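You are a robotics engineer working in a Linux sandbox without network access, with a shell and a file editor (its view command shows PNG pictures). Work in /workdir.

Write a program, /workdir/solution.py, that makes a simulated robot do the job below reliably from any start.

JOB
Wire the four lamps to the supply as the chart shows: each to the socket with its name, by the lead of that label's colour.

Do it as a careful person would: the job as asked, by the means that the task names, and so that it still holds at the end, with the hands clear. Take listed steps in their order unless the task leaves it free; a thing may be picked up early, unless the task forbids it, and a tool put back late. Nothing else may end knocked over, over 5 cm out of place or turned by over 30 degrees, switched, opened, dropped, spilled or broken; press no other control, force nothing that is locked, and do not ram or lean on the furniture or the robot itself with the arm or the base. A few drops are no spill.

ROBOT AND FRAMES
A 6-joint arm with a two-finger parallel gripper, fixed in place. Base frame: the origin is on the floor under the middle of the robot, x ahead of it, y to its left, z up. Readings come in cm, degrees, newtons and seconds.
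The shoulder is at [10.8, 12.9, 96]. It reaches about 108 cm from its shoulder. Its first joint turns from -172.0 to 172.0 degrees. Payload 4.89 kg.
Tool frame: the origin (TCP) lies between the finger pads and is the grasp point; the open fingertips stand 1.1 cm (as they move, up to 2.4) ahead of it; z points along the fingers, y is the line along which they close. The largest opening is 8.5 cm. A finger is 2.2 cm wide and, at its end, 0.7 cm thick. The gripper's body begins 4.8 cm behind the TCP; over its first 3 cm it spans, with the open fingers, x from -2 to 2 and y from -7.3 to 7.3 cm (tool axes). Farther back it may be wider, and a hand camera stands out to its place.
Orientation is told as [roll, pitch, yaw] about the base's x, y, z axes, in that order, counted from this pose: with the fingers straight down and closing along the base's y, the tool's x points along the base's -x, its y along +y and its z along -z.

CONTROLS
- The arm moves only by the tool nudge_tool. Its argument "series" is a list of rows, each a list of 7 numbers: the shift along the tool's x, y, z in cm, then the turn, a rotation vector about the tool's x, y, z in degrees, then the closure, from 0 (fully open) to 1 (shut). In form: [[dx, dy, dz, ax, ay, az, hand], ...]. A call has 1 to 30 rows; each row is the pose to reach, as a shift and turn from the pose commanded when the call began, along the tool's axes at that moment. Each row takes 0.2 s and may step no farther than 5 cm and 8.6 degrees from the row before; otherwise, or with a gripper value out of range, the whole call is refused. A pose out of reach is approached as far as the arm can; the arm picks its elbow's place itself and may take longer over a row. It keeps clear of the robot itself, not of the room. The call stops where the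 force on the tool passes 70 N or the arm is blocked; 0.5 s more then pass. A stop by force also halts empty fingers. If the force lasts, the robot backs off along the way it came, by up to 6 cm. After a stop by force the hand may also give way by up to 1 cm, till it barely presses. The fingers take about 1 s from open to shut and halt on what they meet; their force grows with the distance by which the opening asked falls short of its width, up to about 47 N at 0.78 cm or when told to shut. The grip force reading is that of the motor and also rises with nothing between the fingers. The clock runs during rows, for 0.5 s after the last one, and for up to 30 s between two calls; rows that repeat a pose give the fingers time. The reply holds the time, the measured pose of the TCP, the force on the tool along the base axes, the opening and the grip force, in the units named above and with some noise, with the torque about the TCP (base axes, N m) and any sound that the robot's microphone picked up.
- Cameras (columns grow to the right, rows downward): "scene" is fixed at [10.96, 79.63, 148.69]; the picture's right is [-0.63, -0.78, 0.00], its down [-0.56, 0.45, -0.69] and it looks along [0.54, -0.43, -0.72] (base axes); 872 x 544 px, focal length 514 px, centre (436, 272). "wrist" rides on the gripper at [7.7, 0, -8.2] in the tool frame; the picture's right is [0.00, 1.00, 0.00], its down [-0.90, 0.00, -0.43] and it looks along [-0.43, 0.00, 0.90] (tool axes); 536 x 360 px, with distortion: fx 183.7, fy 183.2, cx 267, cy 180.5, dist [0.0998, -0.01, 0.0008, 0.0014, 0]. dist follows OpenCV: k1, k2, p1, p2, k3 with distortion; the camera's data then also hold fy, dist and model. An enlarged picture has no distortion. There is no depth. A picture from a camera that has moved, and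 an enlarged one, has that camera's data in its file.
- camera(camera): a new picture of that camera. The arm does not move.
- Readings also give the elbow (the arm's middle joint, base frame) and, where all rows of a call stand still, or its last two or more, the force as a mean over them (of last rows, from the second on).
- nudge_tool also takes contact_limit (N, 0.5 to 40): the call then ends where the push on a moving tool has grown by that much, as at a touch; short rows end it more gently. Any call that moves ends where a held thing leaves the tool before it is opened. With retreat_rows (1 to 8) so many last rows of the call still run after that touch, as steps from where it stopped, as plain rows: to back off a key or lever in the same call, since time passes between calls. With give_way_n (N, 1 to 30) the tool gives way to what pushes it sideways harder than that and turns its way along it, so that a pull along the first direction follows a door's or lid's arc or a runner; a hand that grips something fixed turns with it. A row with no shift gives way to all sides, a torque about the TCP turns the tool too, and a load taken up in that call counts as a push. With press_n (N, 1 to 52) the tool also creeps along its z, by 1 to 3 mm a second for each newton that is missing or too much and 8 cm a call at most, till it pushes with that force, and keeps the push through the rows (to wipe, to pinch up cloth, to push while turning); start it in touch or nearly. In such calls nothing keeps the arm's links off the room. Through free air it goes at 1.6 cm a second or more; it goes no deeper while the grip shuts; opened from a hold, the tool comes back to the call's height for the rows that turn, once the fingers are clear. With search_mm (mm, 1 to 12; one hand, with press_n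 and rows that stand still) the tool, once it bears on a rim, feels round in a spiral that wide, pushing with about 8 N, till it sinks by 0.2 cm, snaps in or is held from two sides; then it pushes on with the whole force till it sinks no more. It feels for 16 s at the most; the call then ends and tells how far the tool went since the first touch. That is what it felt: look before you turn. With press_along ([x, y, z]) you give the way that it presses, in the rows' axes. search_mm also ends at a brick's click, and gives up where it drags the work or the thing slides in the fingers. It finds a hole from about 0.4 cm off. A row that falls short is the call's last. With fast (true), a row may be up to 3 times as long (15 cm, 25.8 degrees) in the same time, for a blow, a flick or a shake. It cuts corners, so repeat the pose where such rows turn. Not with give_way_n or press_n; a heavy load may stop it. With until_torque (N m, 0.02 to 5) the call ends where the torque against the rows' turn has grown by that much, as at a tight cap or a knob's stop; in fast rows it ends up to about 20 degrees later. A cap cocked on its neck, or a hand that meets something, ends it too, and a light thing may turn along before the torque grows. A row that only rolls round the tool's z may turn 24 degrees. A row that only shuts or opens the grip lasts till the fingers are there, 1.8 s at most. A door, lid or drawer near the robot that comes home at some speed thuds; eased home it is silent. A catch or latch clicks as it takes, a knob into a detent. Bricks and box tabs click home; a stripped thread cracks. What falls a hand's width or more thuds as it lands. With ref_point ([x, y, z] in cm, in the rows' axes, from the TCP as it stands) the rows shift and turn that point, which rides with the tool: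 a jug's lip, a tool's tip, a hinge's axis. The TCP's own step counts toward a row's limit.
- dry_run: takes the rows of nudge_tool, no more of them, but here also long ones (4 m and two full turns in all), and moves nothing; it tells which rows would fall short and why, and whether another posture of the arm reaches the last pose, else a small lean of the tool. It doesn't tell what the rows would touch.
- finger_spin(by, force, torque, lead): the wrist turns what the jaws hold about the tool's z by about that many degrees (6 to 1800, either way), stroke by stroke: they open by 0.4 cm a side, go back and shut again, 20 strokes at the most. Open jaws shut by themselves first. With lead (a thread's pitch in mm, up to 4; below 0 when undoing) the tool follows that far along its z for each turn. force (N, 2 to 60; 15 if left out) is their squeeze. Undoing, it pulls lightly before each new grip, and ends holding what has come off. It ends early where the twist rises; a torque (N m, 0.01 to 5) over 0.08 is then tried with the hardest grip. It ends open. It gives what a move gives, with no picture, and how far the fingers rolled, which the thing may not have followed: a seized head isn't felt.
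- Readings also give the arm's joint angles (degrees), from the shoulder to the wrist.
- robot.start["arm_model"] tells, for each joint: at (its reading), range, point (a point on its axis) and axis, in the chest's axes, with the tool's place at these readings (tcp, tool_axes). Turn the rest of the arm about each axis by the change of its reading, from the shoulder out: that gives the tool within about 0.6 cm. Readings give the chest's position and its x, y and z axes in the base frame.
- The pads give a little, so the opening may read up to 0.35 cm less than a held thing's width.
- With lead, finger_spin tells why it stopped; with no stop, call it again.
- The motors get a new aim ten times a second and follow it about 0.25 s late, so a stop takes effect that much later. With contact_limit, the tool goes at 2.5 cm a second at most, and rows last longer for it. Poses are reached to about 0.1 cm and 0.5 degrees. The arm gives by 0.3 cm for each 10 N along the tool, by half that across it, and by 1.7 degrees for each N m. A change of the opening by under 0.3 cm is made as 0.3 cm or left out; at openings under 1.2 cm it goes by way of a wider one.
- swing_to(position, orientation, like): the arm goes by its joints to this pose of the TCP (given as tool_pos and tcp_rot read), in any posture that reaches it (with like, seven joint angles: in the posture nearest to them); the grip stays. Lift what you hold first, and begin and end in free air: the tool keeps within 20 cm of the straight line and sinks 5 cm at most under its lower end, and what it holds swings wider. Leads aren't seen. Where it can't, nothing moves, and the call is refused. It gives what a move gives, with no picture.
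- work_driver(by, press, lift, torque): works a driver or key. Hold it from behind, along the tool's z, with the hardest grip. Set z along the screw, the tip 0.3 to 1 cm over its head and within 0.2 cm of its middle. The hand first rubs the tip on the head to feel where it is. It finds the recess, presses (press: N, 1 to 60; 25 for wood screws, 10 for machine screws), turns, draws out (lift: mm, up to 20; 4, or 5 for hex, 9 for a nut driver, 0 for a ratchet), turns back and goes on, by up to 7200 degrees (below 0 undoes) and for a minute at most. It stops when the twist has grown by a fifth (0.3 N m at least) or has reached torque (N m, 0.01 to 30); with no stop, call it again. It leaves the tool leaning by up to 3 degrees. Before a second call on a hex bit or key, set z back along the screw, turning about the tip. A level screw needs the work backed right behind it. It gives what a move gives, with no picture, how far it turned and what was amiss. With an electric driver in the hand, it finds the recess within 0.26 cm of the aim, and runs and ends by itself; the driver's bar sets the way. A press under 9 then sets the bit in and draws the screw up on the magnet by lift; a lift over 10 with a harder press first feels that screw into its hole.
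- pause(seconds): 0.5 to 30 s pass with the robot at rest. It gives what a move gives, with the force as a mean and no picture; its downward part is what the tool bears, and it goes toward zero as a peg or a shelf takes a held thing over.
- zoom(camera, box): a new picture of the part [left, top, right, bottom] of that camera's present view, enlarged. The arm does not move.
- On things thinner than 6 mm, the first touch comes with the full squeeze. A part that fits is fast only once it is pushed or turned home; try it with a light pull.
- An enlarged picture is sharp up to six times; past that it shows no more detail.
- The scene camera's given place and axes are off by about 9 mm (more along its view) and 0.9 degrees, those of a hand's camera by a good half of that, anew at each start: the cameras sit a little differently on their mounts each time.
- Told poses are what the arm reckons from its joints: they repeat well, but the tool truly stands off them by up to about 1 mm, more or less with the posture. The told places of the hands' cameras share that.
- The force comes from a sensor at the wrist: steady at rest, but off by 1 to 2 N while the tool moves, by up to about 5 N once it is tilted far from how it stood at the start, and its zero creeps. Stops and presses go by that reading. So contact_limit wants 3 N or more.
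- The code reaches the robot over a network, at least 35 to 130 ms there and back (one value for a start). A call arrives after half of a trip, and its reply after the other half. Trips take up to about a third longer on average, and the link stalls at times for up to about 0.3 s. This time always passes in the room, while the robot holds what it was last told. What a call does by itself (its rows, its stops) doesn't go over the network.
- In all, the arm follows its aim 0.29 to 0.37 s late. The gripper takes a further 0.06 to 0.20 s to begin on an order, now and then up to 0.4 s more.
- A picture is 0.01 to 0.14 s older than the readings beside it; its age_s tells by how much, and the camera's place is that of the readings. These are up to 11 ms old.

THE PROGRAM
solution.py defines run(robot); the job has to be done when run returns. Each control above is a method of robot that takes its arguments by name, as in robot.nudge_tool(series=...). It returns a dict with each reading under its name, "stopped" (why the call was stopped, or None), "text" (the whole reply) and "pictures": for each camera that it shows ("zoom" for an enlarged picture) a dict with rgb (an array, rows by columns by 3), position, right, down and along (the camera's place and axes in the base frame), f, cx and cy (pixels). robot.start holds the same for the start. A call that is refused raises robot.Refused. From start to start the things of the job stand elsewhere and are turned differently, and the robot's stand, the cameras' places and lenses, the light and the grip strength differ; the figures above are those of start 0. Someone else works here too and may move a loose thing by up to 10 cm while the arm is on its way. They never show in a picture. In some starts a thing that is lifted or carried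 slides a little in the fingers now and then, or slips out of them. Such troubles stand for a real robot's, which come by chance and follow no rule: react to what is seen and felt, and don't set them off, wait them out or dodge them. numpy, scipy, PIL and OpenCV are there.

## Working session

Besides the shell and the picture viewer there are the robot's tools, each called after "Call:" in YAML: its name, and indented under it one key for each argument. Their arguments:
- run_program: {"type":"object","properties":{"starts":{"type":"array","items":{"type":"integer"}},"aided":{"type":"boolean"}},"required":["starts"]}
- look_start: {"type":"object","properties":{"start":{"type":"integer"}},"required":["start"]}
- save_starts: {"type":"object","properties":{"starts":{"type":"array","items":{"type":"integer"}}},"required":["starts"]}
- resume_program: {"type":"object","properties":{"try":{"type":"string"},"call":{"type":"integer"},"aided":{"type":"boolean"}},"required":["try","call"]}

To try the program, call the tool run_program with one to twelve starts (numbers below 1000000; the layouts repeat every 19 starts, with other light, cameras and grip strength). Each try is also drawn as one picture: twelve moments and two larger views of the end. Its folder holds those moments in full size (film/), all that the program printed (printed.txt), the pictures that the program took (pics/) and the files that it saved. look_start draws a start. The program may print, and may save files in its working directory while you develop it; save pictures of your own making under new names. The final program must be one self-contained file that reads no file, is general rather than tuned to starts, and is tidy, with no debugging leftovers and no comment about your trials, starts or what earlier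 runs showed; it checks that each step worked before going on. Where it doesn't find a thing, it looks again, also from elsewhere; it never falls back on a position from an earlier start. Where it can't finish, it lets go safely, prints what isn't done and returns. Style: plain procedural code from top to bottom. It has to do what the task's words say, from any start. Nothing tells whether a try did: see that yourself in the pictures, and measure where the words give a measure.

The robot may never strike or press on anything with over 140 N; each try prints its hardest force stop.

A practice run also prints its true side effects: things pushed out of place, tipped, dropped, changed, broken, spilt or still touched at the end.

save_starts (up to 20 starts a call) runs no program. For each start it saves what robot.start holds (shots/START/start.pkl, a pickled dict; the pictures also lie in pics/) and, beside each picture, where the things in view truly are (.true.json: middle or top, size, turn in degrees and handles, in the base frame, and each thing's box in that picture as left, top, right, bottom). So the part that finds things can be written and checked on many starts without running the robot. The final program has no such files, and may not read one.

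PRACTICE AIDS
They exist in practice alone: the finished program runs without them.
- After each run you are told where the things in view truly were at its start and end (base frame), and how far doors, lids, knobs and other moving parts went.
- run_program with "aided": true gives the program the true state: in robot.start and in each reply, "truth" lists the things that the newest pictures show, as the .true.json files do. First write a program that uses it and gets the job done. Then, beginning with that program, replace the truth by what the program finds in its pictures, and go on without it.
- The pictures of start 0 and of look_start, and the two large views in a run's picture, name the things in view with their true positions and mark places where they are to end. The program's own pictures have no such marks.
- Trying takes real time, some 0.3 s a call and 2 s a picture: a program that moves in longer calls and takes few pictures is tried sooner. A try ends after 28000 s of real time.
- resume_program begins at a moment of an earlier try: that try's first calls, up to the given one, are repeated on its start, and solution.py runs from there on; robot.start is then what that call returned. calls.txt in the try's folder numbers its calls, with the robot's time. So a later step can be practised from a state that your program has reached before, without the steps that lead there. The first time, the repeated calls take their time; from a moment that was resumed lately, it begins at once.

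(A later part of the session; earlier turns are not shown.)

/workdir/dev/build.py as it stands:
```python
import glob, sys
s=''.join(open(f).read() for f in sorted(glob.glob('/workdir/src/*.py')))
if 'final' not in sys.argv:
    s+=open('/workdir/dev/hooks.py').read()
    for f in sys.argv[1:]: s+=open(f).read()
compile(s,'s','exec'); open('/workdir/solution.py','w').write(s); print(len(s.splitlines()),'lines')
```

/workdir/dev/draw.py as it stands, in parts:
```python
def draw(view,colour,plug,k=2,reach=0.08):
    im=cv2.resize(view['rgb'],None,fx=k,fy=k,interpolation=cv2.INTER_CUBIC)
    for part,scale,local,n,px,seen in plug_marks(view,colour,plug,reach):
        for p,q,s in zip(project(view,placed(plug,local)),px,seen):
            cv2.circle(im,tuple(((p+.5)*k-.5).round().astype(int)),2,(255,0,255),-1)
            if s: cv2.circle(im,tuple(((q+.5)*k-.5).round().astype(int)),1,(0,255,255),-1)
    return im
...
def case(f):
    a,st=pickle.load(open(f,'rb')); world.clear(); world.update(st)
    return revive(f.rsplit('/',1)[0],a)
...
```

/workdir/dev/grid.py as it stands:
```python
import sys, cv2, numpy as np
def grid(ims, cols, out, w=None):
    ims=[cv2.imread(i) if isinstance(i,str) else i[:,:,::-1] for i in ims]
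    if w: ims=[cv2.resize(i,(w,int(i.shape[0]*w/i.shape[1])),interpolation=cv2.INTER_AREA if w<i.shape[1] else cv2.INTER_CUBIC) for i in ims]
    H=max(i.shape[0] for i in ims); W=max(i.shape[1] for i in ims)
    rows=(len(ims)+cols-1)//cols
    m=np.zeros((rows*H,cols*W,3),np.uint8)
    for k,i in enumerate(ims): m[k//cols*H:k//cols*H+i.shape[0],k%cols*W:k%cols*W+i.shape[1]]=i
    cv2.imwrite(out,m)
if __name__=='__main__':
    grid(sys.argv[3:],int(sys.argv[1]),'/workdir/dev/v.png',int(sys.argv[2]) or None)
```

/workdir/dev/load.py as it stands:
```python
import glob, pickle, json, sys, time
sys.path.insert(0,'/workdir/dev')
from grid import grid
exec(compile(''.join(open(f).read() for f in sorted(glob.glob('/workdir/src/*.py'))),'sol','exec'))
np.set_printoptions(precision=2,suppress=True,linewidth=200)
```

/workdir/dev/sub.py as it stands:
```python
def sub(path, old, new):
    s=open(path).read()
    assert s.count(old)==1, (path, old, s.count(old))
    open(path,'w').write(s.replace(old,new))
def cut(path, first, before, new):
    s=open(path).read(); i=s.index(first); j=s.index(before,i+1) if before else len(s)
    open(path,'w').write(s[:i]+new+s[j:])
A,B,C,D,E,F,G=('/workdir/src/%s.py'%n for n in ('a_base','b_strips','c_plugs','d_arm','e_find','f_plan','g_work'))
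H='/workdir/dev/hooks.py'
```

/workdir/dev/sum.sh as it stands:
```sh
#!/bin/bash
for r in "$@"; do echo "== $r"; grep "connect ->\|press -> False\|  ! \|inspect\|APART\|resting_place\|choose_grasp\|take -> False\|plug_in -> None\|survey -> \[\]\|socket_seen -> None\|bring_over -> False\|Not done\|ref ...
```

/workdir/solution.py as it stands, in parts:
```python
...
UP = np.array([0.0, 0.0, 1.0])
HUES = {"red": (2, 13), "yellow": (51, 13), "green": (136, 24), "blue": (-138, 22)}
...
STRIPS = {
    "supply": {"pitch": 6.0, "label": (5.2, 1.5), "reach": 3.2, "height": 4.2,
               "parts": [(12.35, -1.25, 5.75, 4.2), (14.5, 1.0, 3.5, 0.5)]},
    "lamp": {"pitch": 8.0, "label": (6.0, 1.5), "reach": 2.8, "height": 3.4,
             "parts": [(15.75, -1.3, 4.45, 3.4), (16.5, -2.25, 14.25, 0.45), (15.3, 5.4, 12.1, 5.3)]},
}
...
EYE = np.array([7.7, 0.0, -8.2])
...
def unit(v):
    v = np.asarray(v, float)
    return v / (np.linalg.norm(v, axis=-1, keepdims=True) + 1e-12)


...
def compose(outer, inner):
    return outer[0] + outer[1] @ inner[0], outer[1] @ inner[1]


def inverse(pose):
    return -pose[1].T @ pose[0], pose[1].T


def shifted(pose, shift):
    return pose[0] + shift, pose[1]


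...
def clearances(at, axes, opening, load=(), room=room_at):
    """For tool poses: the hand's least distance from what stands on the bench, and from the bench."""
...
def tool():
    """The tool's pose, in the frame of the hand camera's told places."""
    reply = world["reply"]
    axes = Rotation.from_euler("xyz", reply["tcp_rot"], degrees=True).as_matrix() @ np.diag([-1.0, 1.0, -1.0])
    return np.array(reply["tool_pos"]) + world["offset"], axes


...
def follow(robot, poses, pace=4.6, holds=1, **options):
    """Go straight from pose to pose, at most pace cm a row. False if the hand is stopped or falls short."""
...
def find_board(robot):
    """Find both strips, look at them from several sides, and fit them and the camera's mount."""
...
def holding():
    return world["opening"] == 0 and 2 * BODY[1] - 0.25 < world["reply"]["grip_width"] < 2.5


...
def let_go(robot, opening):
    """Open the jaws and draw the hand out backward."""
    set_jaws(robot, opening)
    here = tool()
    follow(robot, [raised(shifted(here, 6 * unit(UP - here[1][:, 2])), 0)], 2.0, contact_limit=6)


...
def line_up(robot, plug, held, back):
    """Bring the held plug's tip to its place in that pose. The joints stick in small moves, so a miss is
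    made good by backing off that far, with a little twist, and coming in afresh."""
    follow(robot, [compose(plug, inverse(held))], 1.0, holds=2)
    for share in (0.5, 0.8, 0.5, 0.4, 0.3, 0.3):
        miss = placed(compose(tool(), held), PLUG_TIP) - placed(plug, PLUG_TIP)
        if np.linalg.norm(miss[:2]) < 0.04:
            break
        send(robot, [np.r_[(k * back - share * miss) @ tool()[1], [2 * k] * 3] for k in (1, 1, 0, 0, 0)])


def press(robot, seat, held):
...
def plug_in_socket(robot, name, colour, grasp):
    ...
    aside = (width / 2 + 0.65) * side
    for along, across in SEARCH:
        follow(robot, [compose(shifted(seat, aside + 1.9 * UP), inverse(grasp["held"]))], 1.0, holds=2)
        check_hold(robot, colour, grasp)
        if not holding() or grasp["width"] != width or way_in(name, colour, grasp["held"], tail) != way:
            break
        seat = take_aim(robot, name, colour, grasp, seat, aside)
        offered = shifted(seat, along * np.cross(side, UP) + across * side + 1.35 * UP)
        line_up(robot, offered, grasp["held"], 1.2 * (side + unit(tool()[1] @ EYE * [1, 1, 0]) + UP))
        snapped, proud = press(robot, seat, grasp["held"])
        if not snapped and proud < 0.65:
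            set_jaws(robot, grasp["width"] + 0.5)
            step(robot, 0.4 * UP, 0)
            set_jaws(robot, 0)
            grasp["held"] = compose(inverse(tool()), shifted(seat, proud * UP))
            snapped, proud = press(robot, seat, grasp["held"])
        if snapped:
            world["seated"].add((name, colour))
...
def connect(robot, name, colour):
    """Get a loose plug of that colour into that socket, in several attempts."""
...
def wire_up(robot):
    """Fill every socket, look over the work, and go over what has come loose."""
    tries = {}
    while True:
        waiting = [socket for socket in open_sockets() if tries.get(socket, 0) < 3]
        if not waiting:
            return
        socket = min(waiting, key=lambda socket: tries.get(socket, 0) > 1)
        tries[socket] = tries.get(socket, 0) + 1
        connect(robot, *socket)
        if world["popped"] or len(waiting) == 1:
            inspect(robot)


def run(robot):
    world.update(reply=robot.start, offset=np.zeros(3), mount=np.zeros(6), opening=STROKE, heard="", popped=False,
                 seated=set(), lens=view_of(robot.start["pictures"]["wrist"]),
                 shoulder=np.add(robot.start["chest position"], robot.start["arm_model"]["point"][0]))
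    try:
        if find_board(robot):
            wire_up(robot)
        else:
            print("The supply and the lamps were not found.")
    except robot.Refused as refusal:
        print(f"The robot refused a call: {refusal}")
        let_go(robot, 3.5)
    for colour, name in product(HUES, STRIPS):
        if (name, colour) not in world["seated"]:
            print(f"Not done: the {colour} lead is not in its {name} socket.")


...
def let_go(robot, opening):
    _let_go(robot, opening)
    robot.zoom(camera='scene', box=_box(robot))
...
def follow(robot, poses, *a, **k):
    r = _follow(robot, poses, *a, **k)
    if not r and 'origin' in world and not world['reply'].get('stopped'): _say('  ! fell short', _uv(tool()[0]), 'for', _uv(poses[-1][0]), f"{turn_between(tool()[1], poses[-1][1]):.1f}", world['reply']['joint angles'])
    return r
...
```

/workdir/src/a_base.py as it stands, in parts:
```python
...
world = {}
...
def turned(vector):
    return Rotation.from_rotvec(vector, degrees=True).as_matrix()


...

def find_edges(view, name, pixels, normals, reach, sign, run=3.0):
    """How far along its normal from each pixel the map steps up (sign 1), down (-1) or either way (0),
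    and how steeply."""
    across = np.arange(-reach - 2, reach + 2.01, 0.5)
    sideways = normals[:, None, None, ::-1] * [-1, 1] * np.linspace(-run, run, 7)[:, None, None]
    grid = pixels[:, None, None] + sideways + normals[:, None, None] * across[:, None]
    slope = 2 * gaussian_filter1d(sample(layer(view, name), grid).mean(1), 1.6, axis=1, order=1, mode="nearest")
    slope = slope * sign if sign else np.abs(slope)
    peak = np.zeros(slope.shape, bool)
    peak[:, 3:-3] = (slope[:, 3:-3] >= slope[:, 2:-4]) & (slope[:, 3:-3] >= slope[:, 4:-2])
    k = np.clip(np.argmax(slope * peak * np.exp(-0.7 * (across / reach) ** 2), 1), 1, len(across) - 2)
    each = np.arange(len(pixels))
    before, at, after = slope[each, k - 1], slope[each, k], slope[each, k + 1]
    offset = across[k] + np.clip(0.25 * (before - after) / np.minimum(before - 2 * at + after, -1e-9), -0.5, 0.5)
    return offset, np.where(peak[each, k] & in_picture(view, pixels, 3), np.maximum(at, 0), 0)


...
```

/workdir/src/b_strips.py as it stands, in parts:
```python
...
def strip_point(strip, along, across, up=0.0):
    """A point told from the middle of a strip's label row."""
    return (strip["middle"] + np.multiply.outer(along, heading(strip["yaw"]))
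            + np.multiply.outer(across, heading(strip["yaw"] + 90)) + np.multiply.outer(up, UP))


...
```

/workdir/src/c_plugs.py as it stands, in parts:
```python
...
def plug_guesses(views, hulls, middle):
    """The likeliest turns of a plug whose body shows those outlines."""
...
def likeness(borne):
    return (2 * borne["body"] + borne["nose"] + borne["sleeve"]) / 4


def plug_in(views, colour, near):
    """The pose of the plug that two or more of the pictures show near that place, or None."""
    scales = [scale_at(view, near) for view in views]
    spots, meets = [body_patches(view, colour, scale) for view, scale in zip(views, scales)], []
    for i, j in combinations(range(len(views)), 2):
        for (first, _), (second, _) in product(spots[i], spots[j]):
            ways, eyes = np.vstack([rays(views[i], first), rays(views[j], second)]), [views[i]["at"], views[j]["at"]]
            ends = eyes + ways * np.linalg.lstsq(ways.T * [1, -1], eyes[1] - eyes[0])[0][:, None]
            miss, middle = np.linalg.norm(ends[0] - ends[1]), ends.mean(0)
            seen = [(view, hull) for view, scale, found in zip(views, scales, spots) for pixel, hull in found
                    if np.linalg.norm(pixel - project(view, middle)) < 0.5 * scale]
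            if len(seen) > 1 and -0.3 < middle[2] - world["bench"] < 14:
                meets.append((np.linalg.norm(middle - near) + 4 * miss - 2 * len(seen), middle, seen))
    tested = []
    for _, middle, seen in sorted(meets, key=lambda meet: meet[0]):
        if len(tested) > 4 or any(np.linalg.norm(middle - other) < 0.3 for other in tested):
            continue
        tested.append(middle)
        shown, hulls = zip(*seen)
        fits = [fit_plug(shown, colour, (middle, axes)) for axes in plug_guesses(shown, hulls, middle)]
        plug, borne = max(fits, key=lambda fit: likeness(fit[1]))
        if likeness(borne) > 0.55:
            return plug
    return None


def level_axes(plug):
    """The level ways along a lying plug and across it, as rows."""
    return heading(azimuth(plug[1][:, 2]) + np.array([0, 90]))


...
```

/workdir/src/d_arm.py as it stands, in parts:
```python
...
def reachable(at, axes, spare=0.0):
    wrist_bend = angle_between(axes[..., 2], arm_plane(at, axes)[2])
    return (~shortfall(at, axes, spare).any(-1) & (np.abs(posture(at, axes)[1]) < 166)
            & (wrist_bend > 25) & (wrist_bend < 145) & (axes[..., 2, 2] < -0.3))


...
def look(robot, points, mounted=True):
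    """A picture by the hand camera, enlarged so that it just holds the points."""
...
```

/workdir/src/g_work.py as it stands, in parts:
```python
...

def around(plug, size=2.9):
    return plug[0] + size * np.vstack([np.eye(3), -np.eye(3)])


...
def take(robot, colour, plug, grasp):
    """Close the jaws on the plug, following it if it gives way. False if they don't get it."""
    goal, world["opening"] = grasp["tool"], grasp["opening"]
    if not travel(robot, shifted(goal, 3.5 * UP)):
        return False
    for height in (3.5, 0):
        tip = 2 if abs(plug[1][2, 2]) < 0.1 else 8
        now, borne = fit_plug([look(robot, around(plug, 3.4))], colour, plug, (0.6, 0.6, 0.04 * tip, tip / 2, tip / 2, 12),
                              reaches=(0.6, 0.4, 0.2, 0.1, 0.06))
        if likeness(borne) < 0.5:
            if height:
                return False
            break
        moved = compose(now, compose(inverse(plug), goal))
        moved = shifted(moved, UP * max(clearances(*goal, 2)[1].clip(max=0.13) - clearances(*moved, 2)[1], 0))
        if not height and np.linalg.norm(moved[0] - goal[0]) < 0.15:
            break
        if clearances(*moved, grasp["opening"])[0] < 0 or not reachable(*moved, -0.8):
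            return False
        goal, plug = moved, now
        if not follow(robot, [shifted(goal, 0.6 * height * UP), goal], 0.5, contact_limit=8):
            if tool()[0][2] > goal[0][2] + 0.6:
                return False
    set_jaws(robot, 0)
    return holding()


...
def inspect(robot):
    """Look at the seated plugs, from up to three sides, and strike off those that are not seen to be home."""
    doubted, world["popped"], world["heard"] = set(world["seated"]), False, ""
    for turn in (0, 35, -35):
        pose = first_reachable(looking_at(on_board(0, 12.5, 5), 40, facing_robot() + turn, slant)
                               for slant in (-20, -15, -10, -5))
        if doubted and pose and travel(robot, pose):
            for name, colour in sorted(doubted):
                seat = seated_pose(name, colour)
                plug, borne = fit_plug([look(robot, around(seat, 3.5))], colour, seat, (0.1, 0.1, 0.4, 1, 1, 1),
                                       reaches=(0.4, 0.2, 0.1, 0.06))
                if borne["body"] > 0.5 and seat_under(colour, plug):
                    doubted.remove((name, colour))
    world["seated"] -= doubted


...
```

View /workdir/dev/v.png

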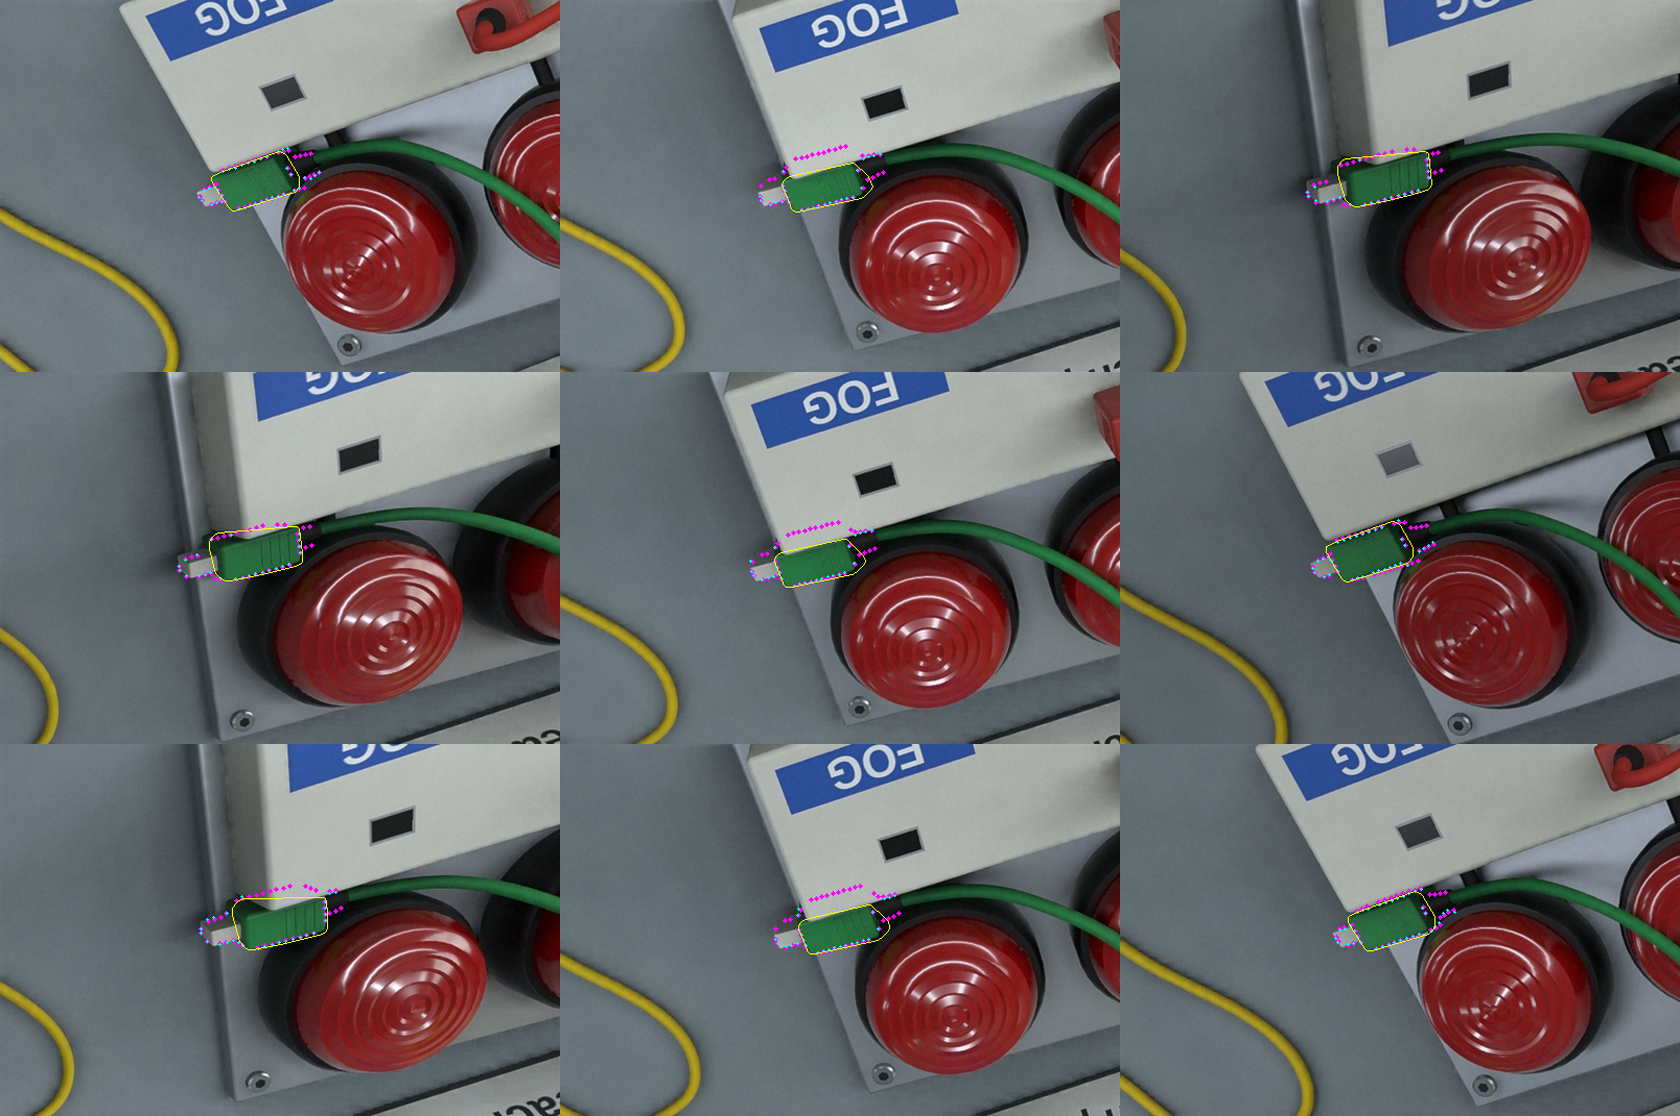

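```bash
cd /workdir && python3 - <<'E'
exec(open('/workdir/dev/sub.py').read())
cut(C,'''    tested = []
    for _, middle, seen in sorted(meets''','def level_axes(','''    tested, best, most = [], None, 0.45
    for _, middle, seen in sorted(meets, key=lambda meet: meet[0]):
        if most < 0.65 and len(tested) < 5 and all(np.linalg.norm(middle - other) > 0.3 for other in tested):
            tested.append(middle)
            shown, hulls = zip(*seen)
            for axes in plug_guesses(shown, hulls, middle):
                plug, borne = fit_plug(shown, colour, (middle, axes))
                if likeness(borne) > most:
                    best, most = plug, likeness(borne)
    return best


''')
sub(G,"if likeness(borne) < 0.5:","if likeness(borne) < 0.4:")
E
cat > /tmp/a.py <<'E'
exec(open('/workdir/dev/load.py').read()); exec(open('dev/draw.py').read())
_f=fit_plug; L=[]
def fit_plug(v,c,p,*a,**k):
    r=_f(v,c,p,*a,**k); L.append(r); return r
for run,lo,hi in eval(sys.argv[1]):
    out=[]
    for f in sorted(glob.glob(f'runs/{run}/*_plug_in.pkl')):
        if not lo<=int(f[-16:-12])<=hi: continue
        views,colour,near=case(f); L.clear()
        T=[t for t in world['reply']['truth'] if t['name']==colour+' plug']
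        p=plug_in(views,colour,near)
        b=max((likeness(r[1]) for r in L),default=0)
        e=min((np.linalg.norm(t['centre']-p[0]) for t in T),default=-1) if p else -1
        out.append(f"{f[-16:-12]}:{b:.2f}/{e:.2f}/{len(L)//3}")
    print(run,' '.join(out),flush=True)
E
(python3 /tmp/a.py "[('027_start16',340,670)]" > /tmp/o1 2>&1 &  python3 /tmp/a.py "[('027_start16',840,999),('023_start10',376,520)]" > /tmp/o2 2>&1; wait); cat /tmp/o1 /tmp/o2
```

```text
027_start16 0349:0.55/0.23/2 0358:0.53/0.20/2 0367:0.62/0.14/2 0373:0.51/0.23/2 0382:0.00/-1.00/0 0388:0.46/0.23/1 0394:0.56/0.23/2 0400:0.00/-1.00/0 0409:0.27/-1.00/2 0415:0.53/0.18/2 0421:0.00/-1.00/0 0430:0.54/0.18/2 0436:0.54/0.22/2 0445:0.00/-1.00/0 0451:0.65/0.18/2 0457:0.51/0.20/2 0463:0.00/-1.00/0 0472:0.28/-1.00/2 0478:0.55/0.19/2 0484:0.00/-1.00/0 0493:0.53/0.19/2 0499:0.51/0.18/2 0508:0.52/0.22/2 0520:0.55/0.18/2 0529:0.52/0.20/2 0535:0.54/0.22/2 0544:0.59/0.16/2 0550:0.00/-1.00/0 0556:0.54/0.21/2 0562:0.00/-1.00/0 0571:0.28/-1.00/2 0577:0.50/0.17/2 0583:0.00/-1.00/0 0592:0.62/0.15/2 0598:0.52/0.20/2 0607:0.00/-1.00/0 0613:0.64/0.16/2 0619:0.54/0.21/2 0625:0.00/-1.00/0 0634:0.26/-1.00/2 0640:0.53/0.19/2 0646:0.00/-1.00/0 0652:0.00/-1.00/0 0661:0.62/0.16/2 0667:0.54/0.22/2
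027_start16 0855:0.53/0.17/2 0864:0.28/-1.00/1 0870:0.49/0.18/2 0879:0.00/-1.00/0 0885:0.52/0.21/2 0891:0.52/0.22/1 0897:0.00/-1.00/0 0906:0.33/-1.00/3 0912:0.56/0.22/2 0921:0.33/-1.00/1 0927:0.45/-1.00/2 0936:0.00/-1.00/0 0942:0.51/0.22/1 0948:0.54/0.22/2 0954:0.00/-1.00/0 0963:0.34/-1.00/3 0969:0.49/0.17/2 0978:0.23/-1.00/1 0984:0.50/0.22/2
023_start10 0379:0.00/-1.00/0 0391:0.00/-1.00/0 0397:0.00/-1.00/0 0406:0.00/-1.00/0 0412:0.79/0.25/1 0418:0.84/0.25/2 0430:0.00/-1.00/0 0436:0.00/-1.00/0 0445:0.79/0.23/1 0451:0.78/0.23/1 0457:0.79/0.22/3 0466:0.79/0.23/1 0472:0.80/0.24/1 0478:0.80/0.23/3 0490:0.00/-1.00/0 0499:0.00/-1.00/0 0505:0.78/0.24/1 0511:0.79/0.23/3
```

```bash
cd /workdir && python3 - <<'E'
exec(open('/workdir/dev/sub.py').read())
sub(C,"tested, best, most = [], None, 0.45","tested, best, most = [], None, 0.42")
sub(G,'''    made good by backing off that far, with a little twist, and coming in afresh."""
    follow(robot, [compose(plug, inverse(held))], 1.0, holds=2)
''','''    made good by backing off that far, with a little twist, and coming in afresh. False if the hand is held back."""
    if not follow(robot, [compose(plug, inverse(held))], 1.0, holds=2):
        return False
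''')
sub(G,'''[2 * k] * 3] for k in (1, 1, 0, 0, 0)])
''','''[2 * k] * 3] for k in (1, 1, 0, 0, 0)])
    return True
''')
sub(G,'''        line_up(robot, offered, grasp["held"], 1.2 * (side + unit(tool()[1] @ EYE * [1, 1, 0]) + UP))
''','''        if not line_up(robot, offered, grasp["held"], 1.2 * (side + unit(tool()[1] @ EYE * [1, 1, 0]) + UP)):
            break
''')
sub(G,'''        connect(robot, *socket)
''','''        try:
            connect(robot, *socket)
        except robot.Refused as refusal:
            print(f"The robot refused a call: {refusal}")
            if holding():
                follow(robot, [shifted(tool(), -UP * clearances(*tool(), 2.0)[1])], 1.0, contact_limit=5)
            let_go(robot, 3.5)
''')
cut(G,'''    try:
        if find_board(robot):''','''    for colour, name in product(HUES, STRIPS):''','''    if find_board(robot):
        wire_up(robot)
    else:
        print("The supply and the lamps were not found.")
''')
E
awk 'length>120{print FILENAME":"FNR": "$0}' src/*.py; python3 -m pyflakes --version 2>/dev/null; python3 dev/build.py final; python3 - <<'E'
import ast,re
s=open('/workdir/solution.py').read(); t=ast.parse(s)
names=[n.name for n in t.body if isinstance(n,ast.FunctionDef)]+[x.id for n in t.body if isinstance(n,ast.Assign) for tg in n.targets for x in ast.walk(tg) if isinstance(x,ast.Name)]+[a.asname or a.name for n in t.body if isinstance(n,(ast.Import,ast.ImportFrom)) for a in n.names]
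print([n for n in names if len(re.findall(r'\b'+n+r'\b',s))<2])
for f in t.body:
    if isinstance(f,ast.FunctionDef):
        st={x.id for x in ast.walk(f) if isinstance(x,ast.Name) and isinstance(x.ctx,ast.Store)}|{a.arg for a in f.args.args}
        ld={x.id for x in ast.walk(f) if isinstance(x,ast.Name) and isinstance(x.ctx,ast.Load)}
        if st-ld-{'_'}: print(f.name,st-ld-{'_'})
        if st&set(names): print('shadow',f.name,st&set(names))
E
```

```text
src/c_plugs.py:74:         return [{**view, "at": view["at"] + view["axes"][:, :2] @ off} for view, off in zip(views, x[6:].reshape(-1, 2))]
src/e_find.py:7:     world.update(strips=strips, board=turned(UP * supply["yaw"]), bench=supply["middle"][2] - STRIPS["supply"]["height"],
src/f_plan.py:22:         if camera_side @ world["board"][:, 1] < 0.5 and reachable(at + np.outer([0, 6], UP), np.array([axes] * 2)).all():
src/f_plan.py:85:     """For plugs lying so: 0 if there is room to take them with the best slant, more the less slant there is room for."""
src/g_work.py:58:         now, borne = fit_plug([look(robot, around(plug, 3.4))], colour, plug, (0.6, 0.6, 0.04 * tip, tip / 2, tip / 2, 12),
src/g_work.py:338:     sockets = [*product(("lamp", "supply"), inner), *((name, colour) for colour in outer for name in ("supply", "lamp"))]
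1527 lines
[]
shadow find_edges {'run'}
```

```bash
cd /workdir && python3 - <<'E'
exec(open('/workdir/dev/sub.py').read())
sub(A,"reach, sign, run=3.0):","reach, sign, breadth):")
sub(A,"np.linspace(-run, run, 7)","np.linspace(-breadth, breadth, 7)")
sub(C,'''        return [{**view, "at": view["at"] + view["axes"][:, :2] @ off} for view, off in zip(views, x[6:].reshape(-1, 2))]''','''        shifts = x[6:].reshape(-1, 2)
        return [{**view, "at": view["at"] + view["axes"][:, :2] @ shift} for view, shift in zip(views, shifts)]''')
sub(E,'''    world.update(strips=strips, board=turned(UP * supply["yaw"]), bench=supply["middle"][2] - STRIPS["supply"]["height"],
                 origin=strip_point(supply, 0.0, STRIPS["supply"]["reach"], -STRIPS["supply"]["height"]))''','''    origin = strip_point(supply, 0.0, STRIPS["supply"]["reach"], -STRIPS["supply"]["height"])
    world.update(strips=strips, board=turned(UP * supply["yaw"]), origin=origin, bench=origin[2])''')
sub(F,'''        if camera_side @ world["board"][:, 1] < 0.5 and reachable(at + np.outer([0, 6], UP), np.array([axes] * 2)).all():''','''        if camera_side @ world["board"][:, 1] < 0.5 and reachable(at, axes) and reachable(at + 6 * UP, axes):''')
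sub(F,'''0 if there is room to take them with the best slant, more the less slant there is room for."""''','''0 if there is room to take them with the best slant, and more for less slant."""''')
sub(G,'''    for height in (3.5, 0):
        tip = 2 if abs(plug[1][2, 2]) < 0.1 else 8
        now, borne = fit_plug([look(robot, around(plug, 3.4))], colour, plug, (0.6, 0.6, 0.04 * tip, tip / 2, tip / 2, 12),
                              reaches=(0.6, 0.4, 0.2, 0.1, 0.06))''','''    for height in (3.5, 0):
        slack = (0.6, 0.6, 0.08, 1, 1, 12) if abs(plug[1][2, 2]) < 0.1 else (0.6, 0.6, 0.32, 4, 4, 12)
        now, borne = fit_plug([look(robot, around(plug, 3.4))], colour, plug, slack, (0.6, 0.4, 0.2, 0.1, 0.06))''')
sub(G,'''    sockets = [*product(("lamp", "supply"), inner), *((name, colour) for colour in outer for name in ("supply", "lamp"))]''','''    sockets = list(product(("lamp", "supply"), inner))
    sockets += [(name, colour) for colour in outer for name in ("supply", "lamp")]''')
sub(G,'''                plug, borne = fit_plug([look(robot, around(seat, 3.5))], colour, seat, (0.1, 0.1, 0.4, 1, 1, 1),
                                       reaches=(0.4, 0.2, 0.1, 0.06))''','''                view = look(robot, around(seat, 3.5))
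                plug, borne = fit_plug([view], colour, seat, (0.1, 0.1, 0.4, 1, 1, 1), (0.4, 0.2, 0.1, 0.06))''')
sub(G,"def around(plug, size=2.9):","def around(plug, size):")
E
grep -n "find_edges(\|around(" src/*.py | cut -c1-170; awk 'length>120{print FILENAME":"FNR": "$0}' src/*.py; python3 dev/build.py
```

```text
src/a_base.py:184:def find_edges(view, name, pixels, normals, reach, sign, breadth):
src/b_strips.py:96:        offset, steep = find_edges(view, "light", pixels, normals, 2.5, 1, 2.0)
src/b_strips.py:114:    offset, steep = find_edges(view, ("chroma", colour), pixels, normals, max(reach * scale, 1.5), -1, 0.2 * scale)
src/c_plugs.py:60:            offset, steep = find_edges(view, name, pixels, normals, span, sign, 0.09 * scale)
src/c_plugs.py:253:            offset, steep = find_edges(view, shown_by, pixels + normals * radius * scale, normals, reach * scale, sign,
src/g_work.py:5:def around(plug, size):
src/g_work.py:58:        now, borne = fit_plug([look(robot, around(plug, 3.4))], colour, plug, slack, (0.6, 0.4, 0.2, 0.1, 0.06))
src/g_work.py:278:                view = look(robot, around(seat, 3.5))
1622 lines
```

Call:
run_program:
  starts: [54,48,43,42,44,45]
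  aided: true

```text
start 54: the program ran to its end; ended at 838 s after 433 calls; force stops 0; side effects: none; picture: runs/029_start54/film.png
truly, at the start (base frame, cm): blue test lead middle [38.3, 69.1, 74.3]; blue plug middle [28.1, 61.2, 74.7], turned -42.0 degrees; blue plug middle [31.7, 58.0, 74.7], turned -41.0 degrees; red test lead middle [40.5, 58.7, 74.3]; red plug middle [33.7, 47.8, 74.7], turned -21.0 degrees; red plug middle [38.2, 46.1, 74.7], turned -21.0 degrees; green test lead middle [88.9, 35.4, 76.0]; green plug middle [77.2, 30.8, 74.7], turned -53.0 degrees; green plug middle [80.1, 26.9, 74.7], turned -53.0 degrees; yellow test lead middle [87.6, 25.7, 74.3]; yellow plug middle [81.4, 14.5, 74.7], turned -18.0 degrees; yellow plug middle [85.9, 13.0, 74.7], turned -18.0 degrees
truly, at the end (base frame, cm): blue test lead middle [65.9, 41.1, 87.1]; blue plug middle [75.0, 36.8, 78.7], turned -44.0 degrees; blue plug middle [59.8, 34.3, 79.5], turned -45.0 degrees; red test lead middle [61.7, 50.1, 84.1]; red plug middle [51.3, 42.8, 79.5], turned -45.0 degrees; red plug middle [69.3, 42.4, 78.7], turned -44.0 degrees; green test lead middle [62.2, 36.2, 86.9]; green plug middle [63.9, 30.0, 79.5], turned 135.0 degrees; green plug middle [63.6, 48.1, 78.7], turned -47.0 degrees; yellow test lead middle [62.2, 46.3, 86.1]; yellow plug middle [55.5, 38.5, 79.5], turned -45.0 degrees; yellow plug middle [58.0, 53.7, 78.7], turned 136.0 degrees; wiring chart middle [88.2, 55.6, 87.3], turned -41.0 degrees
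  0.24] tilt 0
[ 428  833.4]     fit 428 moved [-0.01  0.    0.01] 0.7deg [1. 0. 1.]  | err [ 0.08 -0.14  0.18] tilt 1
[ 429  833.4]     fit 429 moved [-0.01 -0.03 -0.03] 2.0deg [1.   0.75 1.  ]  | err [ 0.15 -0.01  0.14] tilt 3
[ 430  833.4]     fit 430 moved [ 0.01 -0.02  0.12] 0.9deg [1. 0. 1.]  | err [ 0.12 -0.21  0.29] tilt 1
[ 431  833.4]     fit 431 moved [-0.02 -0.02  0.04] 0.4deg [1. 0. 1.]  | err [ 0.09 -0.11  0.21] tilt 0
[ 433  838.2]     fit 433 moved [-0.05 -0.03 -0.  ] 0.2deg [1.   0.17 1.  ]  | err [ 0.01 -0.12  0.16] tilt 0
[ 433  838.2] inspect -> open [] (2.5s)





















































































































































































































































































































































































































































































































































































































































































































































































































































































































































































































































































































































































































































































































































































































































































































































































































































































































































































































































































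






















































































END open: []

start 48: the program ran to its end; ended at 947 s after 482 calls; force stops 0; side effects: none; picture: runs/029_start48/film.png
truly, at the start (base frame, cm): blue test lead middle [44.1, 76.4, 74.4]; blue plug middle [30.9, 77.7, 74.7], turned -84.0 degrees; blue plug middle [32.1, 73.1, 74.7], turned -87.0 degrees; red test lead middle [44.2, 70.2, 74.5]; red plug middle [38.0, 58.8, 74.7], turned -19.0 degrees; red plug middle [42.7, 57.5, 74.7], turned -18.0 degrees; green test lead middle [86.4, 31.5, 74.4]; green plug middle [73.4, 30.5, 74.7], turned -80.0 degrees; green plug middle [74.9, 26.0, 74.7], turned -73.0 degrees; yellow test lead middle [93.7, 25.9, 74.4]; yellow plug middle [83.6, 18.1, 74.7], turned -45.0 degrees; yellow plug middle [87.0, 14.8, 74.7], turned -42.0 degrees
truly, at the end (base frame, cm): blue test lead middle [58.2, 42.2, 84.9]; blue plug middle [56.2, 37.9, 79.5], turned -45.0 degrees; blue plug middle [71.4, 40.3, 78.7], turned -45.0 degrees; red test lead middle [55.7, 51.4, 84.5]; red plug middle [47.8, 46.3, 79.5], turned -45.0 degrees; red plug middle [65.7, 46.0, 78.7], turned -43.0 degrees; green test lead middle [66.2, 45.4, 84.2]; green plug middle [60.1, 51.6, 78.7], turned -46.0 degrees; green plug middle [60.5, 33.6, 79.5], turned -44.0 degrees; yellow test lead middle [59.2, 47.4, 84.0]; yellow plug middle [54.4, 57.3, 78.7], turned 134.0 degrees; yellow plug middle [52.0, 42.1, 79.5], turned -46.0 degrees
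.02  0.18] tilt 1
[ 478  944.4]     fit 478 moved [-0.   -0.01  0.08] 0.6deg [1.   0.17 1.  ]  | err [ 0.22 -0.03  0.22] tilt 1
[ 479  944.4]     fit 479 moved [-0.03  0.04  0.06] 0.4deg [1. 0. 1.]  | err [ 0.18 -0.06  0.22] tilt 1
[ 480  944.4]     fit 480 moved [-0.07  0.01  0.1 ] 0.7deg [1. 0. 1.]  | err [ 0.06 -0.09  0.26] tilt 1
[ 481  944.4]     fit 481 moved [0.04 0.02 0.04] 2.3deg [1.   0.75 1.  ]  | err [ 0.13 -0.06  0.2 ] tilt 3
[ 482  944.4]     fit 482 moved [-0.   -0.01  0.16] 0.6deg [1. 0. 1.]  | err [ 0.15 -0.1   0.32] tilt 1
[ 482  944.4] inspect -> open [] (1.9s)





















































































































































































































































































































































































































































































































































































































































































































































































































































































































































































































































































































































































































































































































































































































































































































































































































































































































































































































































































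






















































































END open: []

start 43: the program ran to its end; ended at 786 s after 393 calls; force stops 0; side effects: none; picture: runs/029_start43/film.png
truly, at the start (base frame, cm): blue test lead middle [44.8, 73.7, 74.4]; blue plug middle [32.0, 73.7, 74.7], turned -80.0 degrees; blue plug middle [32.8, 69.0, 74.7], turned -80.0 degrees; red test lead middle [49.9, 73.1, 74.3]; red plug middle [38.9, 66.7, 74.8], turned -48.0 degrees; red plug middle [42.0, 62.9, 74.7], turned -53.0 degrees; green test lead middle [83.4, 39.7, 74.5]; green plug middle [71.6, 34.3, 74.7], turned -53.0 degrees; green plug middle [74.3, 30.9, 74.8], turned -59.0 degrees; yellow test lead middle [82.6, 34.3, 74.5]; yellow plug middle [78.9, 22.3, 74.7], turned -6.0 degrees; yellow plug middle [83.7, 21.2, 74.7], turned -6.0 degrees
truly, at the end (base frame, cm): blue test lead middle [58.4, 49.8, 84.2]; blue plug middle [71.4, 47.4, 78.7], turned -45.0 degrees; blue plug middle [56.2, 44.9, 79.5], turned -46.0 degrees; red test lead middle [55.3, 57.9, 82.3]; red plug middle [47.8, 53.4, 79.6], turned -45.0 degrees; red plug middle [65.7, 53.1, 78.7], turned -43.0 degrees; green test lead middle [61.7, 47.3, 83.3]; green plug middle [60.1, 58.7, 78.7], turned -47.0 degrees; green plug middle [60.4, 40.7, 79.5], turned -45.0 degrees; yellow test lead middle [58.1, 52.3, 83.9]; yellow plug middle [52.0, 49.2, 79.5], turned -45.0 degrees; yellow plug middle [54.5, 64.3, 78.7], turned -47.0 degrees
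.02 -0.03  0.17] tilt 1
[ 389  783.5]     fit 389 moved [0.   0.02 0.05] 1.6deg [0.82 0.17 1.  ]  | err [-0.13 -0.03  0.19] tilt 2
[ 390  783.5]     fit 390 moved [0.   0.01 0.04] 0.7deg [1. 0. 1.]  | err [-0.07 -0.04  0.21] tilt 1
[ 391  783.5]     fit 391 moved [-0.05 -0.02  0.07] 0.4deg [0.92 0.   1.  ]  | err [-0.06 -0.07  0.24] tilt 1
[ 392  783.5]     fit 392 moved [0.06 0.01 0.12] 2.3deg [1. 0. 1.]  | err [-0.06 -0.09  0.18] tilt 3
[ 393  783.5]     fit 393 moved [-0.01 -0.03  0.16] 0.5deg [1. 0. 1.]  | err [-0.07 -0.14  0.33] tilt 1
[ 393  783.5] inspect -> open [] (2.0s)





















































































































































































































































































































































































































































































































































































































































































































































































































































































































































































































































































































































































































































































































































































































































































































































































































































































































































































































































































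






















































































END open: []

start 42: the program ran to its end; ended at 856 s after 443 calls; force stops 0; side effects: none; picture: runs/029_start42/film.png
truly, at the start (base frame, cm): blue test lead middle [28.6, 80.5, 74.3]; blue plug middle [19.2, 71.7, 74.7], turned -36.0 degrees; blue plug middle [23.1, 68.9, 74.7], turned -36.0 degrees; red test lead middle [26.9, 63.4, 74.3]; red plug middle [19.5, 52.9, 74.7], turned -25.0 degrees; red plug middle [23.8, 50.9, 74.7], turned -25.0 degrees; green test lead middle [58.8, 33.0, 74.3]; green plug middle [47.5, 25.9, 74.7], turned -30.0 degrees; green plug middle [51.7, 23.5, 74.7], turned -30.0 degrees; yellow test lead middle [74.8, 30.6, 74.3]; yellow plug middle [63.5, 24.6, 74.7], turned -51.0 degrees; yellow plug middle [66.5, 20.8, 74.7], turned -51.0 degrees
truly, at the end (base frame, cm): blue test lead middle [52.4, 48.8, 85.0]; blue plug middle [60.8, 43.8, 78.7], turned -45.0 degrees; blue plug middle [45.6, 41.4, 79.5], turned -45.0 degrees; red test lead middle [47.3, 57.2, 82.5]; red plug middle [37.1, 49.9, 79.5], turned -46.0 degrees; red plug middle [55.2, 49.5, 78.7], turned -44.0 degrees; green test lead middle [56.9, 43.8, 83.5]; green plug middle [49.5, 55.1, 78.7], turned -46.0 degrees; green plug middle [49.8, 37.1, 79.5], turned -45.0 degrees; yellow test lead middle [49.0, 52.7, 84.6]; yellow plug middle [41.4, 45.6, 79.5], turned -45.0 degrees; yellow plug middle [43.8, 60.8, 78.7], turned -47.0 degrees
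.16 -0.05  0.16] tilt 0
[ 439  853.5]     fit 439 moved [ 0.01 -0.02  0.08] 0.6deg [0.82 0.5  0.88]  | err [-0.09  0.05  0.2 ] tilt 0
[ 440  853.5]     fit 440 moved [0.01 0.02 0.01] 0.3deg [1. 0. 1.]  | err [-0.12 -0.01  0.15] tilt 0
[ 441  853.5]     fit 441 moved [-0.01 -0.05  0.02] 2.1deg [1. 1. 1.]  | err [-0.14 -0.03  0.16] tilt 2
[ 442  853.5]     fit 442 moved [ 0.03 -0.03  0.14] 0.6deg [1. 0. 1.]  | err [-0.08 -0.02  0.28] tilt 1
[ 443  853.5]     fit 443 moved [ 0.   -0.03  0.13] 0.4deg [1. 0. 1.]  | err [-0.19 -0.04  0.27] tilt 1
[ 443  853.5] inspect -> open [] (1.9s)





















































































































































































































































































































































































































































































































































































































































































































































































































































































































































































































































































































































































































































































































































































































































































































































































































































































































































































































































































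






















































































END open: []

start 44: the program ran to its end; ended at 824 s after 421 calls; force stops 0; side effects: none; picture: runs/029_start44/film.png
truly, at the start (base frame, cm): blue test lead middle [35.8, 83.5, 74.3]; blue plug middle [25.4, 76.0, 74.7], turned -44.0 degrees; blue plug middle [28.8, 72.7, 74.7], turned -44.0 degrees; red test lead middle [54.2, 81.7, 74.3]; red plug middle [43.0, 75.4, 74.7], turned -50.0 degrees; red plug middle [46.1, 71.7, 74.7], turned -50.0 degrees; green test lead middle [75.1, 38.5, 74.3]; green plug middle [63.7, 32.6, 74.7], turned -52.0 degrees; green plug middle [66.6, 28.8, 74.7], turned -52.0 degrees; yellow test lead middle [83.7, 29.0, 74.3]; yellow plug middle [72.6, 22.5, 74.7], turned -49.0 degrees; yellow plug middle [75.8, 18.9, 74.7], turned -49.0 degrees
truly, at the end (base frame, cm): blue test lead middle [59.7, 55.9, 85.3]; blue plug middle [67.9, 50.9, 78.7], turned -46.0 degrees; blue plug middle [52.7, 48.5, 79.5], turned -45.0 degrees; red test lead middle [54.3, 63.5, 83.5]; red plug middle [62.2, 56.6, 78.7], turned -44.0 degrees; red plug middle [44.2, 56.9, 79.5], turned -46.0 degrees; green test lead middle [64.4, 54.6, 83.6]; green plug middle [56.6, 62.2, 78.7], turned -47.0 degrees; green plug middle [57.0, 44.2, 79.5], turned -45.0 degrees; yellow test lead middle [55.7, 60.4, 85.0]; yellow plug middle [48.5, 52.7, 79.5], turned -46.0 degrees; yellow plug middle [50.9, 67.9, 78.7], turned -45.0 degrees
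 -0.01  0.2 ] tilt 1
[ 417  821.2]     fit 417 moved [-0.03  0.01  0.09] 0.4deg [0.71 0.33 1.  ]  | err [ 0.16 -0.02  0.23] tilt 0
[ 418  821.2]     fit 418 moved [-0.05  0.01  0.05] 0.1deg [1. 0. 1.]  | err [ 0.13 -0.08  0.21] tilt 0
[ 419  821.2]     fit 419 moved [-0.07 -0.    0.14] 0.9deg [1. 0. 1.]  | err [ 0.03 -0.1   0.3 ] tilt 1
[ 420  821.2]     fit 420 moved [ 0.01 -0.02  0.13] 0.6deg [1. 0. 1.]  | err [ 0.14 -0.03  0.29] tilt 1
[ 421  821.2]     fit 421 moved [-0.02 -0.01  0.09] 0.4deg [1. 0. 1.]  | err [ 0.1  -0.1   0.24] tilt 0
[ 421  821.2] inspect -> open [] (2.1s)





















































































































































































































































































































































































































































































































































































































































































































































































































































































































































































































































































































































































































































































































































































































































































































































































































































































































































































































































































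






















































































END open: []

start 45: the program ran to its end; ended at 848 s after 421 calls; force stops 0; side effects: none; picture: runs/029_start45/film.png
truly, at the start (base frame, cm): blue test lead middle [31.9, 66.4, 74.3]; blue plug middle [26.0, 55.0, 74.7], turned -16.0 degrees; blue plug middle [30.6, 53.6, 74.7], turned -16.0 degrees; red test lead middle [50.0, 63.3, 74.3]; red plug middle [40.1, 55.9, 74.7], turned -32.0 degrees; red plug middle [44.2, 53.4, 74.7], turned -32.0 degrees; green test lead middle [67.4, 18.3, 74.3]; green plug middle [59.0, 8.0, 74.7], turned -11.0 degrees; green plug middle [63.7, 7.1, 74.7], turned -11.0 degrees; yellow test lead middle [90.6, 13.1, 74.3]; yellow plug middle [78.9, 7.9, 74.7], turned -56.0 degrees; yellow plug middle [81.6, 4.0, 74.7], turned -56.0 degrees
truly, at the end (base frame, cm): blue test lead middle [59.7, 34.5, 84.9]; blue plug middle [67.9, 29.7, 78.7], turned -44.0 degrees; blue plug middle [52.7, 27.2, 79.5], turned -45.0 degrees; red test lead middle [56.8, 40.2, 81.2]; red plug middle [44.2, 35.7, 79.5], turned 136.0 degrees; red plug middle [62.2, 35.4, 78.7], turned -44.0 degrees; green test lead middle [63.7, 29.3, 83.4]; green plug middle [56.6, 41.0, 78.7], turned -46.0 degrees; green plug middle [56.9, 22.9, 79.5], turned -45.0 degrees; yellow test lead middle [56.2, 38.4, 84.5]; yellow plug middle [48.5, 31.5, 79.5], turned -44.0 degrees; yellow plug middle [50.9, 46.6, 78.7], turned -45.0 degrees
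  0.05 -0.04] tilt 1
[ 417  845.5]     fit 417 moved [-0.03 -0.02  0.01] 0.3deg [1.   0.33 1.  ]  | err [-0.09  0.01 -0.03] tilt 1
[ 418  845.5]     fit 418 moved [-0.03 -0.01 -0.  ] 0.7deg [1. 0. 1.]  | err [-0.01  0.05  0.06] tilt 0
[ 419  845.5]     fit 419 moved [-0.02 -0.06 -0.04] 1.5deg [1. 0. 1.]  | err [-0.01  0.12  0.02] tilt 2
[ 420  845.5]     fit 420 moved [-0.01 -0.06  0.08] 0.8deg [1. 0. 1.]  | err [ 0.03 -0.06  0.15] tilt 0
[ 421  845.5]     fit 421 moved [-0.02 -0.03  0.07] 0.7deg [1. 0. 1.]  | err [ 0.01 -0.08  0.13] tilt 1
[ 421  845.5] inspect -> open [] (2.2s)





















































































































































































































































































































































































































































































































































































































































































































































































































































































































































































































































































































































































































































































































































































































































































































































































































































































































































































































































































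






















































































END open: []
```

```bash
cd /workdir; dev/sum.sh 029_start54 029_start48 029_start43 029_start42 029_start44 029_start45 | sed 's/fit True cost/T/g; s/fit False cost/F/g' | grep "==\|!\|None\|False\|APART\|\[\]" | cut -c1-700; for r in runs/02[79]*; do echo $r $(grep "press -> " $r/printed.txt | awk '{print $(NF-1), $NF}' | sed 's/True /T/; s/False /F/' | tr '\n' ' '); done; cat dev/hist.py | head -20
```

```text
== 029_start54
[ 22] T 0.0 w 1.8 a 60.0 [ 47] press -> False 0.97 [ 76] = lamp red True 
[ 85] None [ 91] F 0.0 w 1.8 a 10.0 [ 97] rest [22.5 -9. 0.71] head 0 [ 108] T 0.0 w 1.8 a 60.0 [ 142] = lamp green True 
[ 387] T 0.5 w 1.8 a 54.0 [ 418] ! row 4: LIMIT None F [0.8, -0.9, 0.4] w 3.15 at [14.45 -3.07 11.98] [ 419] ! row 1: LIMIT None F [1.4, 0.3, 1.0] w 3.15 at [14.54 -3.49 12.05] [ 422] = lamp blue True 
[ 433] inspect -> open [] 
== 029_start48
[ 236] ! row 7: LIMIT None F [-0.4, 0.6, 1.3] w 1.8 at [36.06 6.2 3.11] [ 238] ! row 4: LIMIT None F [2.2, 0.8, 2.6] w 1.08 at [37.15 7.82 3.09] [ 241] draw_out -> APART [35.7 9.94 0.65] 5 [ 247] T 0.5 w 1.8 a 54.0 [ 281] = supply yellow True 
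[ 290] T 0.9 w 1.8 a 54.0 [ 324] ! row 4: LIMIT None F [2.8, 1.5, -0.4] w 3.21 at [-14.57 -3.39 11.85] [ 325] ! row 1: LIMIT None F [4.3, 2.1, -0.1] w 3.21 at [-14.66 -3.88 11.73] [ 328] = lamp yellow True 
[ 356] draw_out -> APART [-33.48 15.62 0.67] 14 [ 362] F 0.0 w 1.8 a 10.0 [ 368] rest [-39. 3. 0.73] head -75 [ 386] draw_out -> APART [-35.11 0.59 1.05] 13 [ 392] T 1.0 w 1.4 a 54.0 [ 424] = supply blue True 
[ 433] plug_in -> None [ 439] T 1.7 w 1.8 a 54.0 [ 473] = lamp blue True 
[ 482] inspect -> open [] 
== 029_start43
[ 266] T 0.5 w 1.8 a 54.0 [ 297] ! row 4: LIMIT None F [3.4, -2.1, 1.3] w 3.2 at [-14.53 -3.07 12.01] [ 298] ! row 1: LIMIT None F [2.9, -1.7, 1.4] w 3.2 at [-14.55 -3.51 11.93] [ 301] = lamp yellow True 
[ 393] inspect -> open [] 
== 029_start42
[ 399] T 0.4 w 1.8 a 60.0 [ 430] ! row 4: LIMIT None F [0.6, 2.3, 0.2] w 3.12 at [14.33 -2.51 11.92] [ 431] ! row 1: LIMIT None F [0.3, 2.4, -0.4] w 3.15 at [14.46 -2.81 11.97] [ 434] = lamp blue True 
[ 443] inspect -> open [] 
== 029_start44
[ 22] None [ 28] F 0.0 w 1.8 a 10.0 [ 34] rest [-21. -11. 0.72] head 0 [ 45] T 0.0 w 1.8 a 60.0 [ 78] = lamp red True 
[ 421] inspect -> open [] 
== 029_start45
[ 376] T 0.5 w 1.8 a 54.0 [ 408] ! row 4: LIMIT None F [2.8, 2.3, 0.5] w 3.12 at [14.24 -3.39 11.84] [ 409] ! row 1: LIMIT None F [1.9, 2.9, 0.0] w 3.15 at [14.31 -3.8 11.83] [ 412] = lamp blue True 
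[ 421] inspect -> open [] 
runs/027_start13 T0.01 T0.15 T0.01 T0.08 T0.02 T-0.00 T0.03 T0.10
runs/027_start14 T-0.02 T0.02 T-0.00 T0.01 T-0.03 T-0.01 T-0.07 T-0.02
runs/027_start15 T0.01 T0.02 T0.03 T-0.01 T0.01 T0.00 T0.02 T0.11
runs/027_start16 T0.01 F0.91 F0.99 F1.05 F1.05 T0.14 T-0.26 T0.01 T0.10 T-0.01 T0.02
runs/027_start17 T-0.01 T-0.00 T-0.00 T0.14 T0.01 T0.09 T-0.00 T-0.00
runs/027_start18 T0.01 T-0.17 T-0.02 T0.01 T0.02 T0.06 T0.09 T-0.01
runs/029_start42 T0.02 T0.01 T0.02 T0.03 T0.00 T-0.00 T0.03 T-0.03
runs/029_start43 T-0.00 T0.02 T0.01 T0.06 T-0.01 T0.06 T-0.02 T-0.00
runs/029_start44 T0.08 T0.02 T-0.02 T0.11 T0.01 T-0.01 T0.01 T0.01
runs/029_start45 T-0.02 T0.01 T-0.02 T0.00 T0.01 T0.11 T-0.02 T-0.02
runs/029_start48 T-0.03 T0.02 T0.00 T0.14 T-0.04 T-0.02 T0.02 T0.10
runs/029_start54 F0.97 T-0.00 T0.08 T0.02 T-0.02 T0.08 T0.01 T0.02 T-0.00
import pickle,glob,sys,numpy as np
np.set_printoptions(precision=2,suppress=True,linewidth=200)
last={}
for f in sorted(glob.glob(f'runs/{sys.argv[1]}/d*.pkl')):
    a,st=pickle.load(open(f,'rb'))
    if 'origin' not in st: continue
    for t in st['reply'].get('truth') or []:
        if t['name'].endswith('plug') and t['tilt']<12:
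            p=(np.array(t['centre'])-st['origin'])@st['board']; key=(t['name'],round(p[0]/1.0),round(p[1]/6))
            val=(t['centre'][2],t['tilt'])
            if t['centre'][2]<79.9 and last.get(key)!=val: print(f.split('/')[-1][:6],key,val)
            last[key]=val
```

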